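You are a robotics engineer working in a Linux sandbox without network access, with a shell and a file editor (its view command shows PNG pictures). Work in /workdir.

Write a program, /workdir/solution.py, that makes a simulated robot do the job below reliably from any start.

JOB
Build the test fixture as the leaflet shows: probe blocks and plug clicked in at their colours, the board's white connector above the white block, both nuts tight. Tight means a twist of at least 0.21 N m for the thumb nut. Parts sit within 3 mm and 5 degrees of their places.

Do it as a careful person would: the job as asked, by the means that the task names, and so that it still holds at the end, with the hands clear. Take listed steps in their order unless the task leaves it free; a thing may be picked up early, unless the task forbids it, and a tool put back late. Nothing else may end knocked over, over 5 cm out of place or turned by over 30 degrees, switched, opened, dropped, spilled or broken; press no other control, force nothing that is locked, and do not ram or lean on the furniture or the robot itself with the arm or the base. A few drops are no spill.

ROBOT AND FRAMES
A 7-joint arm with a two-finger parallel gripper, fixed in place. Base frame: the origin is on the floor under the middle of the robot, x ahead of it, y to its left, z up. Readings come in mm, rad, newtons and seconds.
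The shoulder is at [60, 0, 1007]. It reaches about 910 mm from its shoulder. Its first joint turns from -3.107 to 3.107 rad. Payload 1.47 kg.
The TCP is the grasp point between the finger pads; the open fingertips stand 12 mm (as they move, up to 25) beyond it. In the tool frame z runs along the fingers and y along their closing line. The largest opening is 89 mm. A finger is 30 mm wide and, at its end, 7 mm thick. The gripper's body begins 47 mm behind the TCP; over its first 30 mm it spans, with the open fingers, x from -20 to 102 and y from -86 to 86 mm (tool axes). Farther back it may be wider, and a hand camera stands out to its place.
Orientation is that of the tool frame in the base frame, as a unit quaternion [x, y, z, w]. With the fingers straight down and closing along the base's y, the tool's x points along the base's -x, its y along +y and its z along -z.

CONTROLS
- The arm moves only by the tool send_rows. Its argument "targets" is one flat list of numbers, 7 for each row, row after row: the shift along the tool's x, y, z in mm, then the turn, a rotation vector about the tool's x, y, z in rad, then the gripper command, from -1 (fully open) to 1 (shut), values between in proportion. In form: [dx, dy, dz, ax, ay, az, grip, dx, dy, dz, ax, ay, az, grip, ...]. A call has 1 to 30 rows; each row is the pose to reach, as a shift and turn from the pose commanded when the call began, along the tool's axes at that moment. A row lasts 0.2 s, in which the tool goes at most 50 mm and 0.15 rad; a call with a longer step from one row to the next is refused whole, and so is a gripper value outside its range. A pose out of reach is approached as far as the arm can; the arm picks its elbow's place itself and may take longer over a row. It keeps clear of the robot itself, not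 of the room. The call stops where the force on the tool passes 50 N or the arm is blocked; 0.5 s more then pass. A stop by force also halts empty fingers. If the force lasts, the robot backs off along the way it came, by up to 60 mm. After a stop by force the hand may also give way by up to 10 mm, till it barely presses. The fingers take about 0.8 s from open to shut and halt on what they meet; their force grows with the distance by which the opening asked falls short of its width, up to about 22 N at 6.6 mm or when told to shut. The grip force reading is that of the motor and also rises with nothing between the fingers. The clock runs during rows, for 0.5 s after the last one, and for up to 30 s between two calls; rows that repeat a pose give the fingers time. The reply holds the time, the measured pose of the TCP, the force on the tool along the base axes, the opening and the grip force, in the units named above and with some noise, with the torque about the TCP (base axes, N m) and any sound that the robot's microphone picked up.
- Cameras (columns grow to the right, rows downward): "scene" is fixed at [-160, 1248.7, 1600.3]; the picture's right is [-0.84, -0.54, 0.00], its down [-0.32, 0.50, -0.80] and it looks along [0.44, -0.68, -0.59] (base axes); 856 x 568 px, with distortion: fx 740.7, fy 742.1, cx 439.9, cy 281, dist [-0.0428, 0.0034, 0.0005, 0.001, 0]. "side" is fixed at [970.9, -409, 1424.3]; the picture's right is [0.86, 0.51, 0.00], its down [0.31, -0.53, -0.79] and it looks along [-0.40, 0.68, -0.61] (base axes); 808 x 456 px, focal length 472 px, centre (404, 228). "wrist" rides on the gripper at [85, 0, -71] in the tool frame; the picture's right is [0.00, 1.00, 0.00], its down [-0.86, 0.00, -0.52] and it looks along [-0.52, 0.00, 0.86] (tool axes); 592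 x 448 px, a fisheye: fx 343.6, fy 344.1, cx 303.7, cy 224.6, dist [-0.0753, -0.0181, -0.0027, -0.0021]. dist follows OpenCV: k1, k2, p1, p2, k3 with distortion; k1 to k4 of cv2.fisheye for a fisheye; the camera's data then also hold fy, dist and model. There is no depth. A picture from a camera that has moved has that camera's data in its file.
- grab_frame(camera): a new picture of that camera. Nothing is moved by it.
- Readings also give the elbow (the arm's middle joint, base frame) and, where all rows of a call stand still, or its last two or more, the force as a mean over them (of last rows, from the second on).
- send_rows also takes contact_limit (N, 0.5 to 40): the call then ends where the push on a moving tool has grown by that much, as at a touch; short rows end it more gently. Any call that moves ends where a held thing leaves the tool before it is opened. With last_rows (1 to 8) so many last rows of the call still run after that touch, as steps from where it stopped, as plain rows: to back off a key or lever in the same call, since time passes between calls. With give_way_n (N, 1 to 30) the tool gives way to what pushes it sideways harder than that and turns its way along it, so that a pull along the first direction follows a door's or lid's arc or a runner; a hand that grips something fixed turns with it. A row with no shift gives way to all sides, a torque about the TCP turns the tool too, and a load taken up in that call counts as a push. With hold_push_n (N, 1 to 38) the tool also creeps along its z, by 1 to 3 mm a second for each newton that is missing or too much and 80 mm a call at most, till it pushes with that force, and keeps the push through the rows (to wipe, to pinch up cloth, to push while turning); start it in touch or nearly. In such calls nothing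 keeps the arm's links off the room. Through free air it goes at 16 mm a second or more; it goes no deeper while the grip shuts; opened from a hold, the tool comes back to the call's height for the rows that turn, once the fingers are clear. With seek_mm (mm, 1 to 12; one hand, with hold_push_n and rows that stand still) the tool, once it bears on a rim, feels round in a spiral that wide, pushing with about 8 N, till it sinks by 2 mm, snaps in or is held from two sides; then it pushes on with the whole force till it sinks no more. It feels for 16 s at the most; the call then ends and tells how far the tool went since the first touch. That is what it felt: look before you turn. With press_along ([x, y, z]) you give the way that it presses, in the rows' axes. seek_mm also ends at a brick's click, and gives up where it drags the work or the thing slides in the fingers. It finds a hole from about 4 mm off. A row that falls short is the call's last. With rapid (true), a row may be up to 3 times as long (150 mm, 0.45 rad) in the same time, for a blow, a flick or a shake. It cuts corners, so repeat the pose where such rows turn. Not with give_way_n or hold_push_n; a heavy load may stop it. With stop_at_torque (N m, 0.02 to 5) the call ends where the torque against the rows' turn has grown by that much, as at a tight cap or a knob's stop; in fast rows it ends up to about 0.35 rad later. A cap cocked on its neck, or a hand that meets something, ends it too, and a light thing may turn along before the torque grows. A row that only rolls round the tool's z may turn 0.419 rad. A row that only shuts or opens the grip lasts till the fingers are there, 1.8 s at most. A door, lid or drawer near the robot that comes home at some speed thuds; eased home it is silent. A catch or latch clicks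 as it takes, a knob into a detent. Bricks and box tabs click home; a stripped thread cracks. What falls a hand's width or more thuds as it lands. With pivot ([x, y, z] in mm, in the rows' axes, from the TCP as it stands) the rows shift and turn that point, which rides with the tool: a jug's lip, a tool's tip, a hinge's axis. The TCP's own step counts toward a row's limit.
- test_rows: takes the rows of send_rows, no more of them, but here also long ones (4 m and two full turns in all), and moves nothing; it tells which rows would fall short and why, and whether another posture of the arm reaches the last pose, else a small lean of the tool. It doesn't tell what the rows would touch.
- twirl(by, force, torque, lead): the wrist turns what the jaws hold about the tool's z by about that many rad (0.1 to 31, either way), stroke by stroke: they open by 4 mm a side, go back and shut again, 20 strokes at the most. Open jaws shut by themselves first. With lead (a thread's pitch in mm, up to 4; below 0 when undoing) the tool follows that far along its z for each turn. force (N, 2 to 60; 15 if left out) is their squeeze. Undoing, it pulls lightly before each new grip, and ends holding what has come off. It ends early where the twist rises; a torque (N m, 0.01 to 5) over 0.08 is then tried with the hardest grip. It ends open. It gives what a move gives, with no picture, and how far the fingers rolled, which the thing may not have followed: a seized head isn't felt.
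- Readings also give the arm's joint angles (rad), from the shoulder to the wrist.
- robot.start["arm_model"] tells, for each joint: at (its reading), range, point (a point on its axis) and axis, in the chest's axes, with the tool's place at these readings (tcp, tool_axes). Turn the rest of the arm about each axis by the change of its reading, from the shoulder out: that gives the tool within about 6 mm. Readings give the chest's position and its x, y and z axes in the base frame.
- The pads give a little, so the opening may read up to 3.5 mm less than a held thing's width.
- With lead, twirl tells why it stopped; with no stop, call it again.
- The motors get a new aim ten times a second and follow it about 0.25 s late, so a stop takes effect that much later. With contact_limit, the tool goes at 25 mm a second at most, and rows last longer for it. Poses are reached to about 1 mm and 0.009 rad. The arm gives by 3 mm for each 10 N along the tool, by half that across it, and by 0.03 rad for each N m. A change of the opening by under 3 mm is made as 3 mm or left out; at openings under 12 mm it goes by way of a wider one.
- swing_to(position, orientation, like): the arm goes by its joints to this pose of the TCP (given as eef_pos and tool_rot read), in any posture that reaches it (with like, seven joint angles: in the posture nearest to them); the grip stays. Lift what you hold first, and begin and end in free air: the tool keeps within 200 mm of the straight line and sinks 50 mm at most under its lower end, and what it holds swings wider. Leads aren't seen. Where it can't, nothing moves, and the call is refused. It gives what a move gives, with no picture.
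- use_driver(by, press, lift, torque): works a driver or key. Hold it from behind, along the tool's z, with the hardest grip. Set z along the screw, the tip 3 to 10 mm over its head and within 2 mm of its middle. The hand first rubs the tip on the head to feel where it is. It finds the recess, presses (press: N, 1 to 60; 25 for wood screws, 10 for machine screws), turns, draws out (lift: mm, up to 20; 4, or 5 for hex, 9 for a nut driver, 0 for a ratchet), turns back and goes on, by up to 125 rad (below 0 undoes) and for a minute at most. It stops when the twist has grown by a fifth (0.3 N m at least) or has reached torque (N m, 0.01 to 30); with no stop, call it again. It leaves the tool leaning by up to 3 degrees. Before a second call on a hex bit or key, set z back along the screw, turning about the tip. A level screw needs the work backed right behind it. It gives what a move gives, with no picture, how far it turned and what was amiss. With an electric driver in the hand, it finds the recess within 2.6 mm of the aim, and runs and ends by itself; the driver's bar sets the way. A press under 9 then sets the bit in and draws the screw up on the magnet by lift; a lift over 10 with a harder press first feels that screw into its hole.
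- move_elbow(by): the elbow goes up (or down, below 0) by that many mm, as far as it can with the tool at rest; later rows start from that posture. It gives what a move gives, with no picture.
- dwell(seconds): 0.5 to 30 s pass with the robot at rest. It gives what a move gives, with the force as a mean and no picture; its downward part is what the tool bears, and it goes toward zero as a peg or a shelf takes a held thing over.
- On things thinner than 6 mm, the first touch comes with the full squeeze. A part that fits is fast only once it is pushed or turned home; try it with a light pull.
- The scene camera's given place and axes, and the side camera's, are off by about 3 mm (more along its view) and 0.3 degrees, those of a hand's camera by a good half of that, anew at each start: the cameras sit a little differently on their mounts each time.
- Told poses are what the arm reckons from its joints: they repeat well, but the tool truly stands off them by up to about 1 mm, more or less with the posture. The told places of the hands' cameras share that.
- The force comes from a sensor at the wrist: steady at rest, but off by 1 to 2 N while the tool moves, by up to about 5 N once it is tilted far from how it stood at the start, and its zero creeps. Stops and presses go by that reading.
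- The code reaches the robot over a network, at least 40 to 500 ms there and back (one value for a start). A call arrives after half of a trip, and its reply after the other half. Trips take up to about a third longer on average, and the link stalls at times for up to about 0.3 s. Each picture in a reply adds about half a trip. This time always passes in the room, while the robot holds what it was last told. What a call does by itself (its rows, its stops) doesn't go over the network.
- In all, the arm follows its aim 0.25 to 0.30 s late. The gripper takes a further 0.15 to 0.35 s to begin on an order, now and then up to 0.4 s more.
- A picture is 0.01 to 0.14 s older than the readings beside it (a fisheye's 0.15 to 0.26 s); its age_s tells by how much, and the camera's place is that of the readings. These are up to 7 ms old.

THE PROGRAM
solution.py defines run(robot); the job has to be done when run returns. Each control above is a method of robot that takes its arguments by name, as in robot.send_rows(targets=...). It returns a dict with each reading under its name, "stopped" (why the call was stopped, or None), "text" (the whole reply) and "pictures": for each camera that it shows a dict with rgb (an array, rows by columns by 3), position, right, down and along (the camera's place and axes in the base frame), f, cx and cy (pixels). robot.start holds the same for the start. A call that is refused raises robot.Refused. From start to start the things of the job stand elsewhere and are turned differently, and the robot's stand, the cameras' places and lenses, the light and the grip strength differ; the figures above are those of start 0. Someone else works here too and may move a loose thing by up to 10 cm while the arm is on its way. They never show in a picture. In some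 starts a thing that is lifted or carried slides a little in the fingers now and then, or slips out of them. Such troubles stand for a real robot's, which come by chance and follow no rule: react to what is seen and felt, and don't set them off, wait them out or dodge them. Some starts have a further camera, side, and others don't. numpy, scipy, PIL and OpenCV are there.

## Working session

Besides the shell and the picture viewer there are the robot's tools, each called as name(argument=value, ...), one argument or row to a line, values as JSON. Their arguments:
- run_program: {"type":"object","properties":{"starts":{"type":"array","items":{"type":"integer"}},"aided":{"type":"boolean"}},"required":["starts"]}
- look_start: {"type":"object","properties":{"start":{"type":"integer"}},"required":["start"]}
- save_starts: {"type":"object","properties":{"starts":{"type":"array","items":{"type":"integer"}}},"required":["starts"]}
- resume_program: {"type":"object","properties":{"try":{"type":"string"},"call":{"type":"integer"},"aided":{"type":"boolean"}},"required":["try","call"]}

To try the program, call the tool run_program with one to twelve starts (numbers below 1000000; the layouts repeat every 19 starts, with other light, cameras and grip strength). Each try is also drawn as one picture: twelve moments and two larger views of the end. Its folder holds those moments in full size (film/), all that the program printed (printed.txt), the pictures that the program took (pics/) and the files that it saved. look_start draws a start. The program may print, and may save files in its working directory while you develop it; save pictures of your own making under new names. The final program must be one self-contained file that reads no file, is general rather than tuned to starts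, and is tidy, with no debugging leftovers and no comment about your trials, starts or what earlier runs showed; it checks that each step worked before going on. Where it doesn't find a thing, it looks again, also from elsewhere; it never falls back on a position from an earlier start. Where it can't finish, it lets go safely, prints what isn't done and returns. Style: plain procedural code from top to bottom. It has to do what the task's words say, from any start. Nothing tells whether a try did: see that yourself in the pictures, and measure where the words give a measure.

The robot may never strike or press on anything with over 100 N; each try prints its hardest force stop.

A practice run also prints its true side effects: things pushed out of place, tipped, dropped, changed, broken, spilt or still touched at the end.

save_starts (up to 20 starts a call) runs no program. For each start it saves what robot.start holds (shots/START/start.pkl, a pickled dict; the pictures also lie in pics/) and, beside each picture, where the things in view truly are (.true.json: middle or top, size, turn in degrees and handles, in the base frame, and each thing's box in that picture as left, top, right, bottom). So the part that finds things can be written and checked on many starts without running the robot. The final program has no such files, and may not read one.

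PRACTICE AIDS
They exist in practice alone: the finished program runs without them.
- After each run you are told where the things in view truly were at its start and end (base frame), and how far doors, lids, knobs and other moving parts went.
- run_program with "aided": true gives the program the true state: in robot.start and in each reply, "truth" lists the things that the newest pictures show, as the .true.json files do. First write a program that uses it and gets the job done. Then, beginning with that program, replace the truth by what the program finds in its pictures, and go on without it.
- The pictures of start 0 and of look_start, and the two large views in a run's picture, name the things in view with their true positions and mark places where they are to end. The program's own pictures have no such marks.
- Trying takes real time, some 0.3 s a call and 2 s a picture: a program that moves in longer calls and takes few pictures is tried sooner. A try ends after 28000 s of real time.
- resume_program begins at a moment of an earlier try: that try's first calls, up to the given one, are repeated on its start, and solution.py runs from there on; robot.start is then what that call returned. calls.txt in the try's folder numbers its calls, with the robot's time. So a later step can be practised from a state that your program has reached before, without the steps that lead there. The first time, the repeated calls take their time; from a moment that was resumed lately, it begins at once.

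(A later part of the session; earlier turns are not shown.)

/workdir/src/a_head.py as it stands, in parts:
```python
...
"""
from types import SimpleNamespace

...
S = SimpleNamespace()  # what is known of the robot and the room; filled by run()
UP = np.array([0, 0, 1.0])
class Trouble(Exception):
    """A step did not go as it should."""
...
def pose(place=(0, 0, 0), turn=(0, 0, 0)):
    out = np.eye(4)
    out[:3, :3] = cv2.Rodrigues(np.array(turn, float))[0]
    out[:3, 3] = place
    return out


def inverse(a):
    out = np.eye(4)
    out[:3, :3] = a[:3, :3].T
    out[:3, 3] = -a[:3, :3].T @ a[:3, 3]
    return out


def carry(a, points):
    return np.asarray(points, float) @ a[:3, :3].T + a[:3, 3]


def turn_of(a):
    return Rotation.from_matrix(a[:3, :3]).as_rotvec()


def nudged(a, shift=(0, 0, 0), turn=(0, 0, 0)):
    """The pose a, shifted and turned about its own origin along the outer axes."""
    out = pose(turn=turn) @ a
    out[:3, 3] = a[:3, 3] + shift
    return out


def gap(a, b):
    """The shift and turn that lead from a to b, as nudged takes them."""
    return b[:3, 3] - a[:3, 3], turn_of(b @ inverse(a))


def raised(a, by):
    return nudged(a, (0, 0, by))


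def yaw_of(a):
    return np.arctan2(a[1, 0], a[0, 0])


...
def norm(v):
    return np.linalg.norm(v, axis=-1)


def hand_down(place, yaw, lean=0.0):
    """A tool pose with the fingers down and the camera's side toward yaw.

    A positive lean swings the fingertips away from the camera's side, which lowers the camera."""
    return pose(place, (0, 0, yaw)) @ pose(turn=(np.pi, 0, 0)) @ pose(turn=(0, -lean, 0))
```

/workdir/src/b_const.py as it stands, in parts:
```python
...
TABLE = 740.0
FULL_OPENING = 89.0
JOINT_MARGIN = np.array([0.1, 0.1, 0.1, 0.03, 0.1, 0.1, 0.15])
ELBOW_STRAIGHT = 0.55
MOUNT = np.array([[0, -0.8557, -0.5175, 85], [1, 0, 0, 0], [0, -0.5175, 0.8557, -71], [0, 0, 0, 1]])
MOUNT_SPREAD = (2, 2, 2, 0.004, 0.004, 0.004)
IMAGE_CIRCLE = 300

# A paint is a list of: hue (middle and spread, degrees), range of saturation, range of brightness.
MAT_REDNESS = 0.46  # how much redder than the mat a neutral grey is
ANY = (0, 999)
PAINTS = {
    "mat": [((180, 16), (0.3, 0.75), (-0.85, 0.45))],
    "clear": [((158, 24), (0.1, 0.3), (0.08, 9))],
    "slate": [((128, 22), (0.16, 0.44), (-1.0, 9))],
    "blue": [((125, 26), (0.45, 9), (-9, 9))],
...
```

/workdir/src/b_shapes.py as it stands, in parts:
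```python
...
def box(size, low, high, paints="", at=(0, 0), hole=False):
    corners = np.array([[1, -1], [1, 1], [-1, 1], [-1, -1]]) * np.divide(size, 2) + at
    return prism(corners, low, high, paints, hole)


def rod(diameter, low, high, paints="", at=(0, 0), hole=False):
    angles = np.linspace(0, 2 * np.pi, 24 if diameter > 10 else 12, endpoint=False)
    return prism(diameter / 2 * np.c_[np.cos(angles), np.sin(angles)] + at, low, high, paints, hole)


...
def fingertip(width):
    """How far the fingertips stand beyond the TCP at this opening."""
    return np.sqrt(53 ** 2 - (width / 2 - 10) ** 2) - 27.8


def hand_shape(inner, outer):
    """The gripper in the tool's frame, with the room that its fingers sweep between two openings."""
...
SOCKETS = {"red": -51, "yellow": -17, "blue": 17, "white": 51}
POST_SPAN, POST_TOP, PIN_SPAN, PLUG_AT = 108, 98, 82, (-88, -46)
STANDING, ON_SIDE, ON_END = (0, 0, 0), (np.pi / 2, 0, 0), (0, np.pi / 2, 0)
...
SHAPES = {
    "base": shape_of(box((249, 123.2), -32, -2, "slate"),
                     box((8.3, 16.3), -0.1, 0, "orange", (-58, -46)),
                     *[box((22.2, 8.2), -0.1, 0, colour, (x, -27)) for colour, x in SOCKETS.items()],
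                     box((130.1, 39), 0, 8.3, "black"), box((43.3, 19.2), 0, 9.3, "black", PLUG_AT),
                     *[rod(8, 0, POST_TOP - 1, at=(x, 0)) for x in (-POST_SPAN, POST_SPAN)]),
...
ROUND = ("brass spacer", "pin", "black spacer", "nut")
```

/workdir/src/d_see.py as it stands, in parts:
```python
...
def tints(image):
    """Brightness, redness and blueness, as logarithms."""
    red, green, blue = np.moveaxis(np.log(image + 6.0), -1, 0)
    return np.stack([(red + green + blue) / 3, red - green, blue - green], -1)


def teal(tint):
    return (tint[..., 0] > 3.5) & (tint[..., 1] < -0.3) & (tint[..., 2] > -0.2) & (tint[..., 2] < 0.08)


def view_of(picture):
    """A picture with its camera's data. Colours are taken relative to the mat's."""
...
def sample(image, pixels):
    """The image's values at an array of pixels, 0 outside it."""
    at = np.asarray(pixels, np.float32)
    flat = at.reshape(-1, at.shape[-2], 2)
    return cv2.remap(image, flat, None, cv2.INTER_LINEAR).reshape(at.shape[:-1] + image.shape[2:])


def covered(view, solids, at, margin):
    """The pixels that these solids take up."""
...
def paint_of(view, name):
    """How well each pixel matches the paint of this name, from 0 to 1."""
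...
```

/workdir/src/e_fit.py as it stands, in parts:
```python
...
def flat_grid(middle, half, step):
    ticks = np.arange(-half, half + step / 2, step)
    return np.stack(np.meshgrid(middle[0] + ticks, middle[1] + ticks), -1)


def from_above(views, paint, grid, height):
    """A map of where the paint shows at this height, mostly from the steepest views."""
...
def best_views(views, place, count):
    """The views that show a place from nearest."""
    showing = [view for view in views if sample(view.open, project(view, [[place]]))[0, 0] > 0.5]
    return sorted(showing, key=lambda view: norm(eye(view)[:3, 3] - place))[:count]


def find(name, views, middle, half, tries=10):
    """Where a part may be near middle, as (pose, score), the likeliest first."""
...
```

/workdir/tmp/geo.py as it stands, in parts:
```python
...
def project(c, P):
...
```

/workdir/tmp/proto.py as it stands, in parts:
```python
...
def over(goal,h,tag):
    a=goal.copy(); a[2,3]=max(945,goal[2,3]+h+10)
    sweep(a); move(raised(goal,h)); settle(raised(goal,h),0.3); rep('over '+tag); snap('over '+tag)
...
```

View /workdir/tmp/v.png

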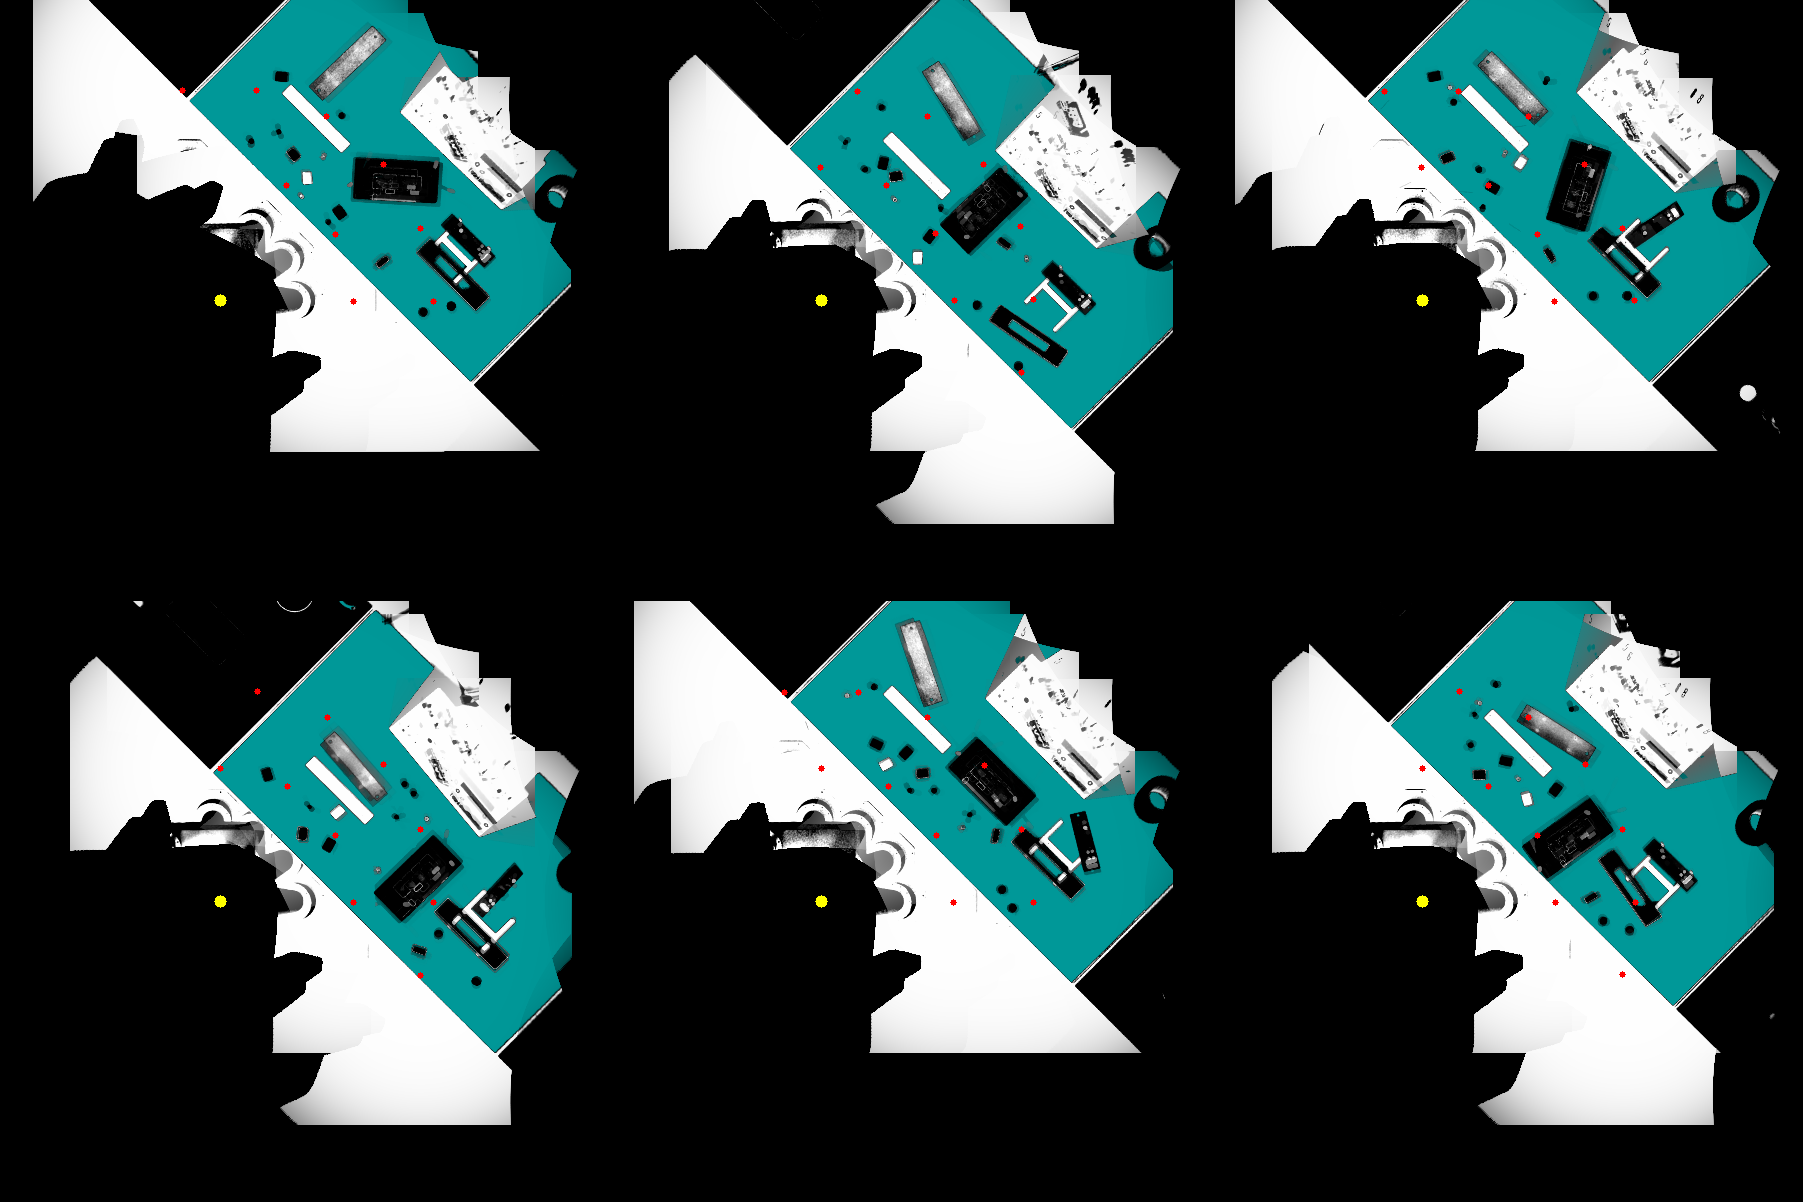

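```bash
cd /workdir; cat > src/c_arm.py <<'EOF'

# ---------------------------------------------------------------- the arm

def chain(joints):
    """The tool's pose and the Jacobian (shifts in units of 300 mm) at these joint angles."""
    arm = S.arm
    moved = np.eye(4)
    points, axes = [], []
    for point, axis, angle in zip(arm.points, arm.axes, joints - arm.at):
        points.append(carry(moved, point))
        axes.append(moved[:3, :3] @ axis)
        link = pose(turn=axis * angle)
        link[:3, 3] = point - link[:3, :3] @ point
        moved = moved @ link
    tool = moved @ arm.tool
    return tool, np.vstack([np.cross(axes, tool[:3, 3] - points).T / 300, np.transpose(axes)])


def bearing(place):
    return np.arctan2(place[1] - S.shoulder[1], place[0] - S.shoulder[0])


def distance_out(place):
    return norm(place[:2] - S.shoulder[:2])


def around(angle, out, height):
    return np.r_[S.shoulder[:2] + out * np.array([np.cos(angle), np.sin(angle)]), height]


def polar(tool):
    """A tool pose as bearing, distance out, height, tilt (two values) and spin."""
    heading = bearing(tool[:3, 3])
    local = pose(turn=-heading * UP) @ tool
    tilt = np.cross(-UP, local[:3, 2])
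    tilt *= np.arccos(np.clip(-local[2, 2], -1, 1)) / max(norm(tilt), 1e-9)
    return np.r_[heading, distance_out(tool[:3, 3]), tool[2, 3], tilt[:2], yaw_of(pose(turn=-tilt) @ local)]


def from_polar(heading, out, height, tilt_x, tilt_y, spin):
    return pose(around(heading, out, height), heading * UP) @ pose(turn=(tilt_x, tilt_y, 0)) @ hand_down(0, spin)


def posture(goal):
    """Joint angles with the elbow up that reach goal well within their ranges, or None."""
    low, high = S.arm.range[:, 0] + JOINT_MARGIN, S.arm.range[:, 1] - JOINT_MARGIN
    low[3] = ELBOW_STRAIGHT
    heading, *_, spin = polar(goal)
    joints = np.clip([heading, 0.5, 0, 1.6, 0, 1.0, -spin], low, high)
    free = np.array([1, 1, 0, 1, 1, 1, 1.0])
    for _ in range(25):
        tool, jacobian = chain(joints)
        shift, turn = gap(tool, goal)
        error = np.r_[shift / 300, turn]
        if norm(error) < 2e-3:
            return joints if abs(joints[6]) <= high[6] + 0.01 else None
        jacobian = jacobian * free
        step = jacobian.T @ np.linalg.solve(jacobian @ jacobian.T + 1e-4 * np.eye(6), error)
        joints = joints + step * min(1, 0.5 / np.abs(step).max())
        if norm(error) < 0.2 and abs(joints[6]) > high[6]:
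            free[2], free[6] = 1, 0  # the last joint is at its end: swing the elbow instead
        joints = np.where([1] * 6 + [1 - free[6]], np.clip(joints, low, high), joints)
    return None


def note(reply):
    """Keeps a reply's readings. Returns why the call stopped, or None."""
    S.tool = pose(reply["eef_pos"], Rotation.from_quat(reply["tool_rot"]).as_rotvec())
    S.width = reply["width"]
    S.joints = np.array(reply["joint angles"], float)
    S.heard += str(reply.get("heard", ""))
    return reply.get("stopped")


def send(aims, **options):
    """Runs one row for each pose. Returns why the call stopped, or None."""
    back = inverse(S.aim)
    targets = [float(v) for aim in aims for v in (*(back @ aim)[:3, 3], *turn_of(back @ aim), S.grip)]
    stopped = note(S.robot.send_rows(targets=targets, **options))
    begin, way = S.aim, aims[-1][:3, 3] - S.aim[:3, 3]
    S.aim = aims[-1]
    if stopped and "row's line" in stopped and norm(way) > 0.1:
        share = way @ (S.tool[:3, 3] - begin[:3, 3]) / (way @ way)
        S.aim = nudged(begin, share * way, share * gap(begin, S.aim)[1])
    elif stopped or "hold_push_n" in options:
        S.aim = S.tool
    shift, turn = gap(S.aim, S.tool)
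    if norm(shift) > 10 or norm(turn) > 0.05:
        S.aim = S.tool
        stopped = stopped or "fell short"
    if S.held and ("left the tool" in (stopped or "") or S.width < S.held.width - 4):
        name, S.held = S.held.name, None
        S.leads[name].insert(0, np.r_[S.tool[:2, 3], TABLE])
        raise Trouble(f"the {name} slipped out of the fingers")
    return stopped


def follow(aims, **options):
    for first in range(0, len(aims), 30):
        stopped = send(aims[first:first + 30], **options)
        if stopped:
            return stopped
    return None


def line_to(goal, step):
    shift, turn = gap(S.aim, goal)
    count = int(max(1, np.ceil(norm(shift) / step), np.ceil(norm(turn) / 0.13)))
    return [nudged(S.aim, shift * k / count, turn * k / count) for k in range(1, count + 1)]


def move(goal, step=35.0):
    """Goes straight to goal through free air."""
    stopped = follow(line_to(goal, step))
    if stopped:
        raise Trouble(f"the arm stopped: {stopped}")


def feel(goal, limit, step=2.5):
    """Goes slowly toward goal till it touches with that force. Returns the height still to go."""
    follow(line_to(goal, step), contact_limit=limit)
    return S.tool[2, 3] - goal[2, 3]


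def press(force, rows=5, **options):
    """Pushes straight down with that force."""
    down = [float(v) for v in -UP @ S.aim[:3, :3]]
    return send([S.aim] * rows, hold_push_n=force, press_along=down, **options)


def settle(goal, within=0.4):
    """Brings the measured pose close to goal, in free air."""
    for _ in range(4):
        shift, turn = gap(S.tool, goal)
        if norm(shift) < within and norm(turn) < 0.012 * within:
            break
        follow(line_to(nudged(S.aim, 0.8 * shift, 0.6 * turn), 20))
    S.aim = goal if norm(gap(S.tool, goal)[0]) < 3 else S.tool


def set_opening(width, wait=True):
    S.grip = float(np.clip(1 - 2 * width / FULL_OPENING, -1, 1))
    if wait:
        send([S.aim])


def raise_elbow():
    """Brings the elbow back up, where the arm reaches farthest."""
    if abs(S.joints[2]) > 0.35 and abs(S.joints[6]) < 2.7:
        try:
            note(S.robot.move_elbow(by=250))
        except S.robot.Refused:
            pass


def wake(robot):
    start, model = robot.start, robot.start["arm_model"]
    chest = np.array(start["chest position"], float)
    tool = pose(chest + model["tcp"], Rotation.from_matrix(np.transpose(model["tool_axes"])).as_rotvec())
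    axes = np.array(model["axis"], float)
    S.arm = SimpleNamespace(at=np.array(model["at"]), range=np.array(model["range"]), tool=tool,
                            points=chest + model["point"], axes=axes / norm(axes)[:, None])
    S.robot, S.shoulder, S.heard, S.held = robot, S.arm.points[0], "", None
    note(start)
    S.aim, S.grip = S.tool, -1.0

EOF
cat > src/f_room.py <<'EOF'

# ---------------------------------------------------------------- obstacles, as maps of heights

def flat_map(height):
    return np.full((2 * MAP_CELLS + 1, 2 * MAP_CELLS + 1), height, np.float32)


def cells_of(points):
    return (points[..., :2] - S.shoulder[:2]) / CELL + MAP_CELLS


def stamp(heights, solids, at):
    """Raises the map to the tops of these solids."""
    for solid in solids:
        if not solid.hole:
            points = carry(at, solid.points)
            mask = np.zeros(heights.shape, np.uint8)
            cv2.fillConvexPoly(mask, cv2.convexHull(np.int32(16 * cells_of(points))), 1, shift=4)
            inside = cv2.dilate(mask, np.ones((3, 3), np.uint8)) > 0
            heights[inside] = np.maximum(heights[inside], points[:, 2].max())


def clearance(heights, points):
    """By how much the points pass over what the map holds."""
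    column, row = np.clip(np.round(cells_of(points)).astype(int), 0, 2 * MAP_CELLS).T
    return (points[:, 2] - heights[row, column]).min()


@lru_cache(None)
def hand_points(inner, outer):
    """Points all over the gripper, in the tool's frame."""
    points = []
    for solid in hand_shape(inner, outer).solids:
        low, high = solid.points.min(0), solid.points.max(0)
        spacing = 4 if high[2] > -20 else 8 if high[2] > -60 else 14
        grid = np.stack(np.meshgrid(*[np.linspace(a, b, int((b - a) / spacing) + 2) for a, b in zip(low, high)]), -1)
        points.append(grid[((grid == low) | (grid == high)).any(-1)])
    return np.vstack(points)


def find_leaflet(views):
    """The pose of the middle of the leaflet's lower edge, or None."""
    grid = flat_grid(S.shoulder, MAP_CELLS * CELL, CELL)
    white, mat = (from_above(views, paint, grid, TABLE) for paint in ("white", "mat"))
    spots = np.array([around(angle, out, TABLE) for angle in np.arange(-2, 2, 0.012) for out in range(400, 950, 6)])
    along = np.linspace(-200, 200, 11)
    probes = ((white, along + 7j), (white, along + 40j), (mat, along - 7j),
              (mat, np.array([-220 + 5j, 220 + 5j])), (white, np.array([-202 + 8j, 202 + 8j])))
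    best, found = 3.2, None
    for turn in np.arange(-0.7, 0.7, 0.025):
        yaws = bearing(spots.T) + turn - np.pi / 2
        answer = 0
        for plan, offsets in probes:
            shifts = np.exp(1j * yaws)[:, None] * offsets
            answer = answer + sample(plan, cells_of(spots[:, None, :2] + np.dstack([shifts.real, shifts.imag]))).mean(1)
        if answer.max() > best:
            best, found = answer.max(), pose(spots[answer.argmax()], yaws[answer.argmax()] * UP)
    return found


def map_room():
    """S.solid holds what is known to stand on the bench, S.wide what travel has to pass over."""
    S.solid, S.wide = flat_map(TABLE), flat_map(TABLE + CLUTTER)
    if S.leaflet is not None:
        slabs = [box((450, 215 - 15 * k), 0, 26 * (k + 1), at=(0, 100 + 7.5 * k)) for k in range(10)]
        for heights in (S.solid, S.wide):
            stamp(heights, slabs, S.leaflet)
    stamp(S.solid, [rod(190, 0, 400)], pose((*S.shoulder[:2], TABLE)))
    if S.base is not None:
        stamp(S.wide, [box((280, 100), 0, POST_TOP + 3), box((290, 164), 0, 45)], S.base)
        stamp(S.solid, [*SHAPES["base"].solids, box((130, 39), 0, 11), box((43, 19), 0, 11, at=PLUG_AT)], S.base)
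        for name, place in S.placed:
            stamp(S.solid, SHAPES[name].solids + EXTRAS.get(name, ()), S.base @ place)


def map_clutter(views, name, part):
    """How high things may stand round a part: as high as no view shows the mat behind them."""
    middle = np.round(cells_of(part[:3, 3])).astype(int).clip(100, 2 * MAP_CELLS - 100)
    grid = flat_grid(S.shoulder[:2] + (middle - MAP_CELLS) * CELL, 100 * CELL, CELL)
    levels = np.arange(3, CLUTTER, 6.0)
    free = np.zeros((len(levels), *grid.shape[:2]), bool)
    for view in views:
        own = covered(view, SHAPES[name].solids + EXTRAS.get(name, ()), part, 3)
        empty = np.maximum(cv2.blur(paint_of(view, "mat"), (3, 3)), own)
        _, labels, sizes, _ = cv2.connectedComponentsWithStats(np.uint8(paint_of(view, "white") > 0.5))
        long = np.hypot(sizes[:, 2], sizes[:, 3]) > 100
        holder = cv2.dilate(np.float32(long[labels] & (labels > 0)), np.ones((5, 5)))
        for k, level in enumerate(levels):
            pixels = project(view, np.dstack([grid, np.full(grid.shape[:2], TABLE + level)]))
            free[k] |= sample(np.maximum(empty, holder * (level > HOLDER_HEIGHT)) * view.open, pixels) > 0.4
    heights = flat_map(TABLE + CLUTTER)
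    if S.base is not None:
        heights[on_base(flat_grid(S.shoulder, MAP_CELLS * CELL, CELL))] = TABLE
    window = heights[middle[1] - 100:middle[1] + 101, middle[0] - 100:middle[0] + 101]
    window[:] = np.minimum(window, TABLE + np.where(free, 0, levels[:, None, None] + 3).max(0))
    return heights


def on_base(places, margin=0):
    local = (places[..., :2] - S.base[:2, 3]) @ S.base[:2, :2]
    return (np.abs(local) < np.array([125, 62]) + margin).all(-1)


# ---------------------------------------------------------------- travel

def arc(begin, end):
    """Poses in polar form from begin to end, a row apart."""
    change = np.abs(end - begin)
    far = np.hypot(change[0] * max(begin[1], end[1]), change[1])
    turned = abs(end[0] - begin[0] + end[5] - begin[5]) + norm(change[3:5])
    turned += change[0] * max(norm(begin[3:5]), norm(end[3:5]))
    count = int(max(1, np.ceil(far / 42), np.ceil(turned / 0.135)))
    return [begin + (end - begin) * k / count for k in range(1, count + 1)]


def way_to(goal):
    """Poses that lead round the robot and over all obstacles to a place straight above goal."""
    begin, end = polar(S.aim), polar(goal)
    if abs(begin[5]) > 2.4 and begin[5] * S.joints[6] > 0:
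        begin[5] -= 2 * np.pi * np.sign(begin[5])
    body = hand_points(int(S.width), int(max(S.width, FULL_OPENING * (1 - S.grip) / 2)))
    if S.held:
        body = np.vstack([body, carry(S.held.pose, SHAPES[S.held.name].points)])
    for inner in (np.inf, 560, 440):
        corners = [begin, *[np.r_[p[0], min(p[1], inner), p[2:]] for p in (begin, end) if p[1] > inner], end]
        path = np.array([begin] + [p for a, b in zip(corners, corners[1:]) for p in arc(a, b)])
        path[1:-1, 2] = min(begin[2], end[2])
        need = path[:, 2] + [max(0, HEADROOM - clearance(S.wide, carry(from_polar(*p), body))) for p in path]
        apart = np.abs(np.subtract.outer(*[np.arange(len(path))] * 2))
        path[:, 2] = (need - 24 * np.maximum(apart - 1, 0)).max(1)
        aims = [from_polar(*p) for p in path]
        if all(posture(aim) is not None for aim in aims[::-4]):
            return aims
    raise Trouble("no free way was found")


def travel(goal):
    """Goes to a pose in free air and comes to rest there."""
    raise_elbow()
    for _ in range(3):
        aims = way_to(goal)
        if aims[0][2, 3] > S.aim[2, 3] + 1:
            move(aims[0])
        stopped = follow(aims[1:] + aims[-1:])
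        if not stopped:
            if aims[-1][2, 3] > goal[2, 3] + 0.1:
                move(goal)
            return
        if "force" in stopped:
            break
        raise_elbow()
    raise Trouble(f"the arm stopped on its way: {stopped}")


def in_reach(goal):
    """Whether the open hand can be at goal, clear of everything."""
    return clearance(S.wide, carry(goal, hand_points(89, 89))) > 10 and posture(goal) is not None


# ---------------------------------------------------------------- looking

def snap():
    """A picture of the wrist camera, once the arm is at rest."""
    send([S.aim] * 2)
    return view_of(S.robot.grab_frame(camera="wrist")["pictures"]["wrist"])


def camera_over(place, yaw, lean):
    """The tool pose that puts the camera at place."""
    tool = hand_down(0, yaw, lean)
    return nudged(tool, place - carry(tool, MOUNT[:3, 3]))


def views_from(poses, count):
    """Pictures from the first count of these poses that can be reached."""
    views = []
    set_opening(FULL_OPENING, wait=False)
    for goal in poses:
        if len(views) < count and in_reach(goal):
            try:
                travel(goal)
                views.append(snap())
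            except Trouble:
                pass
    return views


def look_at(place):
    """Two close views of a place, from different sides."""
    poses, heading, out = [], bearing(place), distance_out(place)
    for side, back in ((55, 0), (-55, 0), (110, 30), (-110, 30), (0, 90), (110, 120), (-110, 120), (0, 180)):
        stand = np.clip(out, 375, 770) - back
        lens = around(heading + side / stand, stand, TABLE + LOOK_HEIGHT)
        lean = np.clip(-0.35 - np.arctan2(out - stand, LOOK_HEIGHT), -0.7, 0)
        poses.append(camera_over(lens, heading, lean))
    views = views_from(poses, 2)
    if len(views) < 2:
        raise Trouble("no view of the place could be had")
    return views


def survey(shift):
    """Looks down on all of the mat that is within reach. shift (rad) moves the viewpoints."""
    scene = view_of(S.robot.grab_frame(camera="scene")["pictures"]["scene"])
    mat = np.float32(teal(tints(scene.image)))
    spread = np.array([[x, y, 0] for x in range(-90, 91, 30) for y in range(-90, 91, 30)])
    poses = []
    for out, lean, angles in ((420, -0.45, range(-105, 106, 30)), (650, -0.55, range(100, -101, -20))):
        for angle in np.radians(angles) + shift:
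            if sample(mat, project(scene, around(angle, out - 30, TABLE) + spread)[None]).mean() > 0.1:
                poses.append(camera_over(around(angle, out, TABLE + SURVEY_HEIGHT), angle, lean))
    S.survey = views_from(poses, len(poses))


def measure_base():
    """Finds the base, and fits its pose together with the wrist camera's seat to views all round."""
    for shift in (0, 0.17, -0.08):
        survey(shift)
        if S.leaflet is None:
            S.leaflet = find_leaflet(S.survey)
        found = find("base", S.survey, S.shoulder, 950)
        if not found or found[0][1] < 0.4:
            continue
        S.base = pose((*found[0][0][:2, 3], TABLE + BASE_HEIGHT), yaw_of(found[0][0]) * UP)
        map_room()
        middle = S.base[:3, 3]
        poses = [hand_down(middle + height * UP, bearing(middle) + spin, lean) for spin, lean, height in
                 ((-2.4, -0.1, 160), (-1.2, -0.3, 190), (0, -0.5, 170), (1.2, 0, 155), (2.4, -0.2, 190),
                  (1.8, 0, 230), (0.6, 0, 230), (-0.6, 0, 230), (-1.8, 0, 230))]
        views = views_from(poses, 5) + best_views(S.survey, middle, 3)
        S.base, score = fit(SHAPES["base"], S.base, views, (10, 10, 0.03, 2e-4, 2e-4, 0.1),
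                            (12, 8, 5, 3, 3, 2, 2, 2), others=placed_shapes(), mount=True)
        if score > 0.55 and len(views) > 4:
            return map_room()
    raise Trouble("the fixture's base was not found")


def placed_shapes():
    return [(SHAPES[name], S.base @ place) for name, place in S.placed]


def loose_parts(name, views, middle, half):
    return [(at, score) for at, score in find(name, views, middle, half) if not on_base(at[:3, 3])]


def locate(name):
    """The pose of a loose part of this name, and the close views that show it."""
    for shift in (None, 0.17, -0.08, 0.08):
        if shift is not None:
            survey(shift)
        if shift is not None or name not in S.leads:
            found = loose_parts(name, S.survey, S.shoulder, 950)
            S.leads[name] = [at[:3, 3] for at, score in found[:4] if score > 0.45]
        while S.leads[name]:
            lead = S.leads[name].pop(0)
            for _ in range(2):
                views = look_at(lead)
                found = loose_parts(name, views, lead, 190)
                if not found or found[0][1] < 0.45:
                    break
                at, score = found[0]
                if norm((at[:3, 3] - lead)[:2]) < 45:
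                    if score > SURE.get(name, 0.72):
                        return at, views
                    break
                lead = at[:3, 3]
    raise Trouble(f"no {name} was found")

EOF
cat > src/g_grasp.py <<'EOF'

# ---------------------------------------------------------------- choosing a grasp

@lru_cache(None)
def grasps_of(name):
    """Ways to hold a part, the firmest first: a cost, the tool's pose in the part's frame, the width."""
    grasps = []
    for turn, width, half, low, high, extra in GRIPS[name]:
        face = np.stack(np.meshgrid(np.linspace(-half, half, int(half) + 1), [0],
                                    np.linspace(low, high, int(high - low) + 2)), -1).reshape(-1, 3)
        offsets = np.arange(-90, 91, 10) if half > 50 else np.arange(-12, 13, 4)
        leans = (0,) if name == "nut" else np.arange(-12, 5) * np.pi / 24
        for lean, offset, depth in product(leans, offsets, np.arange(high - 20, high + 3, 1.5)):
            tool = hand_down((offset, 0, depth), 0, lean) @ pose((0, 0, -fingertip(width)))
            on_pad = carry(inverse(tool), face)
            inside = np.minimum(15 - np.abs(on_pad[:, 0]), fingertip(width) - on_pad[:, 2])
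            touch = (inside > 0.5) & (on_pad[:, 2] > fingertip(width) - 22)
            if touch.any() and inside[touch].max() > 2.5:
                span = norm(np.ptp(face[touch], axis=0))
                cost = (extra + 2 * abs(lean) + 12 / inside[touch].max() + 6 / (span + 1)
                        + abs(on_pad[touch, 0].mean()) / 10 + (face[touch, 0].mean() / (span + 5)) ** 2
                        + abs(offset) / 60 + abs(depth - high + 12) / 40)
                grasps.append((cost, pose(turn=turn * UP) @ tool, width))
    return sorted(grasps, key=lambda grasp: grasp[0])


def turns_about(name, half_turn):
    """The turns about its own axis that leave a part as it is."""
    count = 24 if name in ROUND else 2 if half_turn else 1
    return [pose(turn=2 * np.pi * k / count * UP) for k in range(count)]


def arm_cost(tool, rise):
    """How awkward it is for the arm to be at this pose and to rise from it."""
    joints = posture(tool)
    if joints is None or posture(raised(tool, rise)) is None:
        return np.inf
    return 0.05 * abs(joints[6]) + 0.5 * (abs(joints[6]) > 2.75) + 0.5 * abs(joints[2])


def cheapest(options, rise):
    """Of (cost, tool pose, anything), the one that costs least with the arm's trouble added."""
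    best = (np.inf, None, None)
    for cost, tool, item in sorted(options, key=lambda option: option[0] + 0.05 * abs(polar(option[1])[5]))[:8]:
        if cost + 0.05 * abs(polar(tool)[5]) < best[0]:
            best = min(best, (cost + arm_cost(tool, rise), tool, item), key=lambda option: option[0])
    return best


def choose_grasp(name, part, clutter, goals, avoid):
    """How to take a part so that it can be set down at one of the goals, or None.

    Grasps near the tool poses in avoid have failed and are kept for last."""
    best, plan = np.inf, None
    ends = [part, part @ pose(turn=(np.pi, 0, 0))] if name in ROUND and abs(part[2, 2]) < 0.5 else [part]
    for cost, grasp, width in grasps_of(name):
        if cost > min(best, 12):
            break
        takes = []
        for end, turn in product(ends, turns_about(name, True)):
            tool = end @ turn @ grasp
            if tool[2, 2] > -0.3 or distance_out(carry(tool, (0, 0, -WRIST_BACK))) > WRIST_REACH:
                continue
            failed = any(norm(gap(tool, other)[1]) < 0.4 for other in avoid)
            for spare, extra in ((16, 0), (8, 0.4)):
                points = carry(tool, hand_points(width, width + spare))
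                if clearance(S.solid, points) > 1.2:
                    snag = max(0, 0.5 - clearance(clutter, points))
                    takes.append((extra + 2 * failed + min(snag, 1) + snag / 4 + 2 * (1 + tool[2, 2]), tool,
                                  (width + spare, end)))
                    if not snag:
                        break
        sides = [[take for take in takes if name != "board" or (take[1][:3, 1] @ (part @ grasp)[:3, 1] > 0) == same]
                 for same in ((True, False) if name == "board" else (True,))]
        for takes in sides:
            if not takes or cost + min(take[0] for take in takes) > best:
                continue
            hold = inverse(part) @ takes[0][1] if name == "board" else grasp
            sets = [(0, goal @ turn @ hold, None) for goal in goals for turn in turns_about(name, name != "board")]
            sets = [option for option in sets
                    if clearance(S.solid, carry(option[1], hand_points(width, width + RELEASE))) > 1.2]
            set_cost, set_tool, _ = cheapest(sets, 100)
            take_cost, tool, item = cheapest(takes, 70) if np.isfinite(set_cost) else (np.inf, None, None)
            if cost + take_cost + set_cost < best:
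                best = cost + take_cost + set_cost
                plan = SimpleNamespace(take=tool, opening=item[0], width=width, held=inverse(hold),
                                       goal=set_tool @ inverse(hold), cost=best)
    return plan

EOF
python3 - <<'EOF'
s=open('/workdir/src/a_head.py').read()
s=s.replace('from types import','from functools import lru_cache\nfrom itertools import product\nfrom types import')
s=s.replace('return pose(place, (0, 0, yaw)) @','return pose(place, yaw * UP) @')
open('/workdir/src/a_head.py','w').write(s)
s=open('/workdir/src/b_const.py').read()
s=s.replace('IMAGE_CIRCLE = 300\n','''IMAGE_CIRCLE = 300
WRIST_BACK, WRIST_REACH = 260, 730  # the wrist's place behind the TCP, and how far out it gets
CELL, MAP_CELLS = 2.0, 550
CLUTTER = 45  # no loose thing stands higher than this
HOLDER_HEIGHT = 12  # of the white rack and strip
HEADROOM = 18
LOOK_HEIGHT, SURVEY_HEIGHT = 280, 410
RELEASE = 10  # by how much the fingers open to let go
''')
open('/workdir/src/b_const.py','w').write(s)
s=open('/workdir/src/b_shapes.py').read()
s=s.replace('POST_SPAN, POST_TOP, PIN_SPAN, PLUG_AT = 108, 98, 82, (-88, -46)','BASE_HEIGHT, POST_SPAN, POST_TOP, PIN_SPAN, PLUG_AT = 32, 108, 98, 82, (-88, -46)')
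s+='''EXTRAS = {**{f"{colour} block": (box((18, 26), -1.5, 19),) for colour in SOCKETS},
          "board": (box((100, 26), -10.4, 10),)}
SURE = {"carrier": 0.55, "board": 0.55, "pin": 0.6}

# Faces to grip: turn of the closing line from the part's y, width, half length, lower and upper edge, cost.
GRIPS = {
    "plug": ((np.pi / 2, 38, 7, -13, 13, 0), (0, 14, 19, -13, 13, 0.5)),
    **{f"{colour} block": ((0, 34, 12, -19, -1.5, 0), (np.pi / 2, 24, 17, -19, -1.5, 1)) for colour in SOCKETS},
    "brass spacer": ((0, 18, 0, -11, 11, 0),),
    "carrier": ((0, 56, 120, -4, 4, 0),),
    "pin": ((0, 14, 0, -5, 5, 0),),
    "board": ((0, 50, 90, -12, -10.4, 0), (np.pi / 2, 22, 9, -6, 9.5, 0)),
    "black spacer": ((0, 18, 0, -20, 20, 0),),
    "clear plate": ((0, 56, 120, 9, 17, 0),),
    "nut": ((0, 30, 0, -1.4, 8, 0),),
}

'''
open('/workdir/src/b_shapes.py','w').write(s.replace('"nut")\n\nEXTRAS','"nut")\nEXTRAS'))
EOF
cat > tmp/t11.py <<'EOF'
exec(open('/workdir/tmp/ev.py').read())
from geo import start
st=start(0); wake(SimpleNamespace(start=st)); print(S.arm.range.T)
for z in(760,830,945):
  for lean in(0,-.26,-.52,-.8,-1.2):
    r=400
    while r<1000 and posture(hand_down(around(.3,r,z),.3,lean)) is not None: r+=4
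    T=hand_down(around(.3,r,z),.3,lean); print(z,lean,r,int(distance_out(carry(T,(0,0,-260)))),end=' | ')
  print()
t0=time.time(); posture(hand_down(around(.3,500,800),2.3,0)); print(time.time()-t0); t0=time.time(); posture(hand_down(around(.3,900,800),2.3,0)); print(time.time()-t0)
for sp in np.arange(2.8,3.5,.1): print(round(sp,1),posture(hand_down(around(0,450,800),sp,0)))
for n in GRIPS:
    t0=time.time(); g=grasps_of(n); print(n,len(g),f'{time.time()-t0:.1f}',[round(x[0],2) for x in g[:3]],g[0][1][:3,3],g[0][2])
print(len(hand_points(34,50)))
EOF
python3 tmp/t11.py
```

```text
[[-3.05 -2.02 -3.05 -0.05 -3.05 -1.66 -3.05]
 [ 3.05  2.06  3.05  3.16  3.05  3.11  3.05]]
760 0 724 724 | 760 -0.26 784 717 | 760 -0.52 832 702 | 760 -0.8 868 681 | 760 -1.2 400 157 | 
830 0 720 720 | 830 -0.26 784 717 | 830 -0.52 836 706 | 830 -0.8 876 689 | 830 -1.2 400 157 | 
945 0 700 700 | 945 -0.26 768 701 | 945 -0.52 828 698 | 945 -0.8 876 689 | 945 -1.2 904 661 | 
0.0007641315460205078
0.005397319793701172
2.8 [ 0.    0.21  0.    2.31 -0.    0.61 -2.8 ]
2.9 [ 0.    0.21  0.    2.31 -0.    0.61 -2.9 ]
3.0 [-0.34  0.23  0.34  2.31 -0.13  0.62 -2.9 ]
3.1 [-0.64  0.27  0.64  2.31 -0.27  0.63 -2.9 ]
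3.2 [ 0.6   0.26 -0.59  2.31  0.25  0.63  2.9 ]
3.3 [ 0.29  0.22 -0.29  2.31  0.11  0.62  2.9 ]
3.4 [ 0.    0.21  0.    2.31 -0.    0.61  2.88]
3.5 [ 0.    0.21  0.    2.31 -0.    0.61  2.78]
plug 3312 0.3 [np.float64(1.2), np.float64(1.23), np.float64(1.25)] [-0.    0.   23.43] 38
red block 3459 0.3 [np.float64(1.09), np.float64(1.12), np.float64(1.13)] [0.   0.   7.74] 34
yellow block 3459 0.3 [np.float64(1.09), np.float64(1.12), np.float64(1.13)] [0.   0.   7.74] 34
blue block 3459 0.3 [np.float64(1.09), np.float64(1.12), np.float64(1.13)] [0.   0.   7.74] 34
white block 3459 0.3 [np.float64(1.09), np.float64(1.12), np.float64(1.13)] [0.   0.   7.74] 34
brass spacer 1167 0.1 [np.float64(1.27), np.float64(1.28), np.float64(1.29)] [ 0.    0.   19.19] 18
carrier 4864 0.5 [np.float64(1.09), np.float64(1.11), np.float64(1.12)] [ 0.    0.   10.55] 56
pin 1159 0.1 [np.float64(1.43), np.float64(1.45), np.float64(1.47)] [ 0.    0.   14.62] 14
board 6202 0.5 [np.float64(1.09), np.float64(1.11), np.float64(1.13)] [ 0.    0.   -2.87] 50
black spacer 1165 0.1 [np.float64(1.27), np.float64(1.29), np.float64(1.29)] [ 0.    0.   29.69] 18
clear plate 4864 0.5 [np.float64(1.09), np.float64(1.11), np.float64(1.12)] [ 0.    0.   23.55] 56
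nut 84 0.0 [np.float64(1.46), np.float64(1.48), np.float64(1.5)] [ 0.    0.   17.46] 30
3604
```

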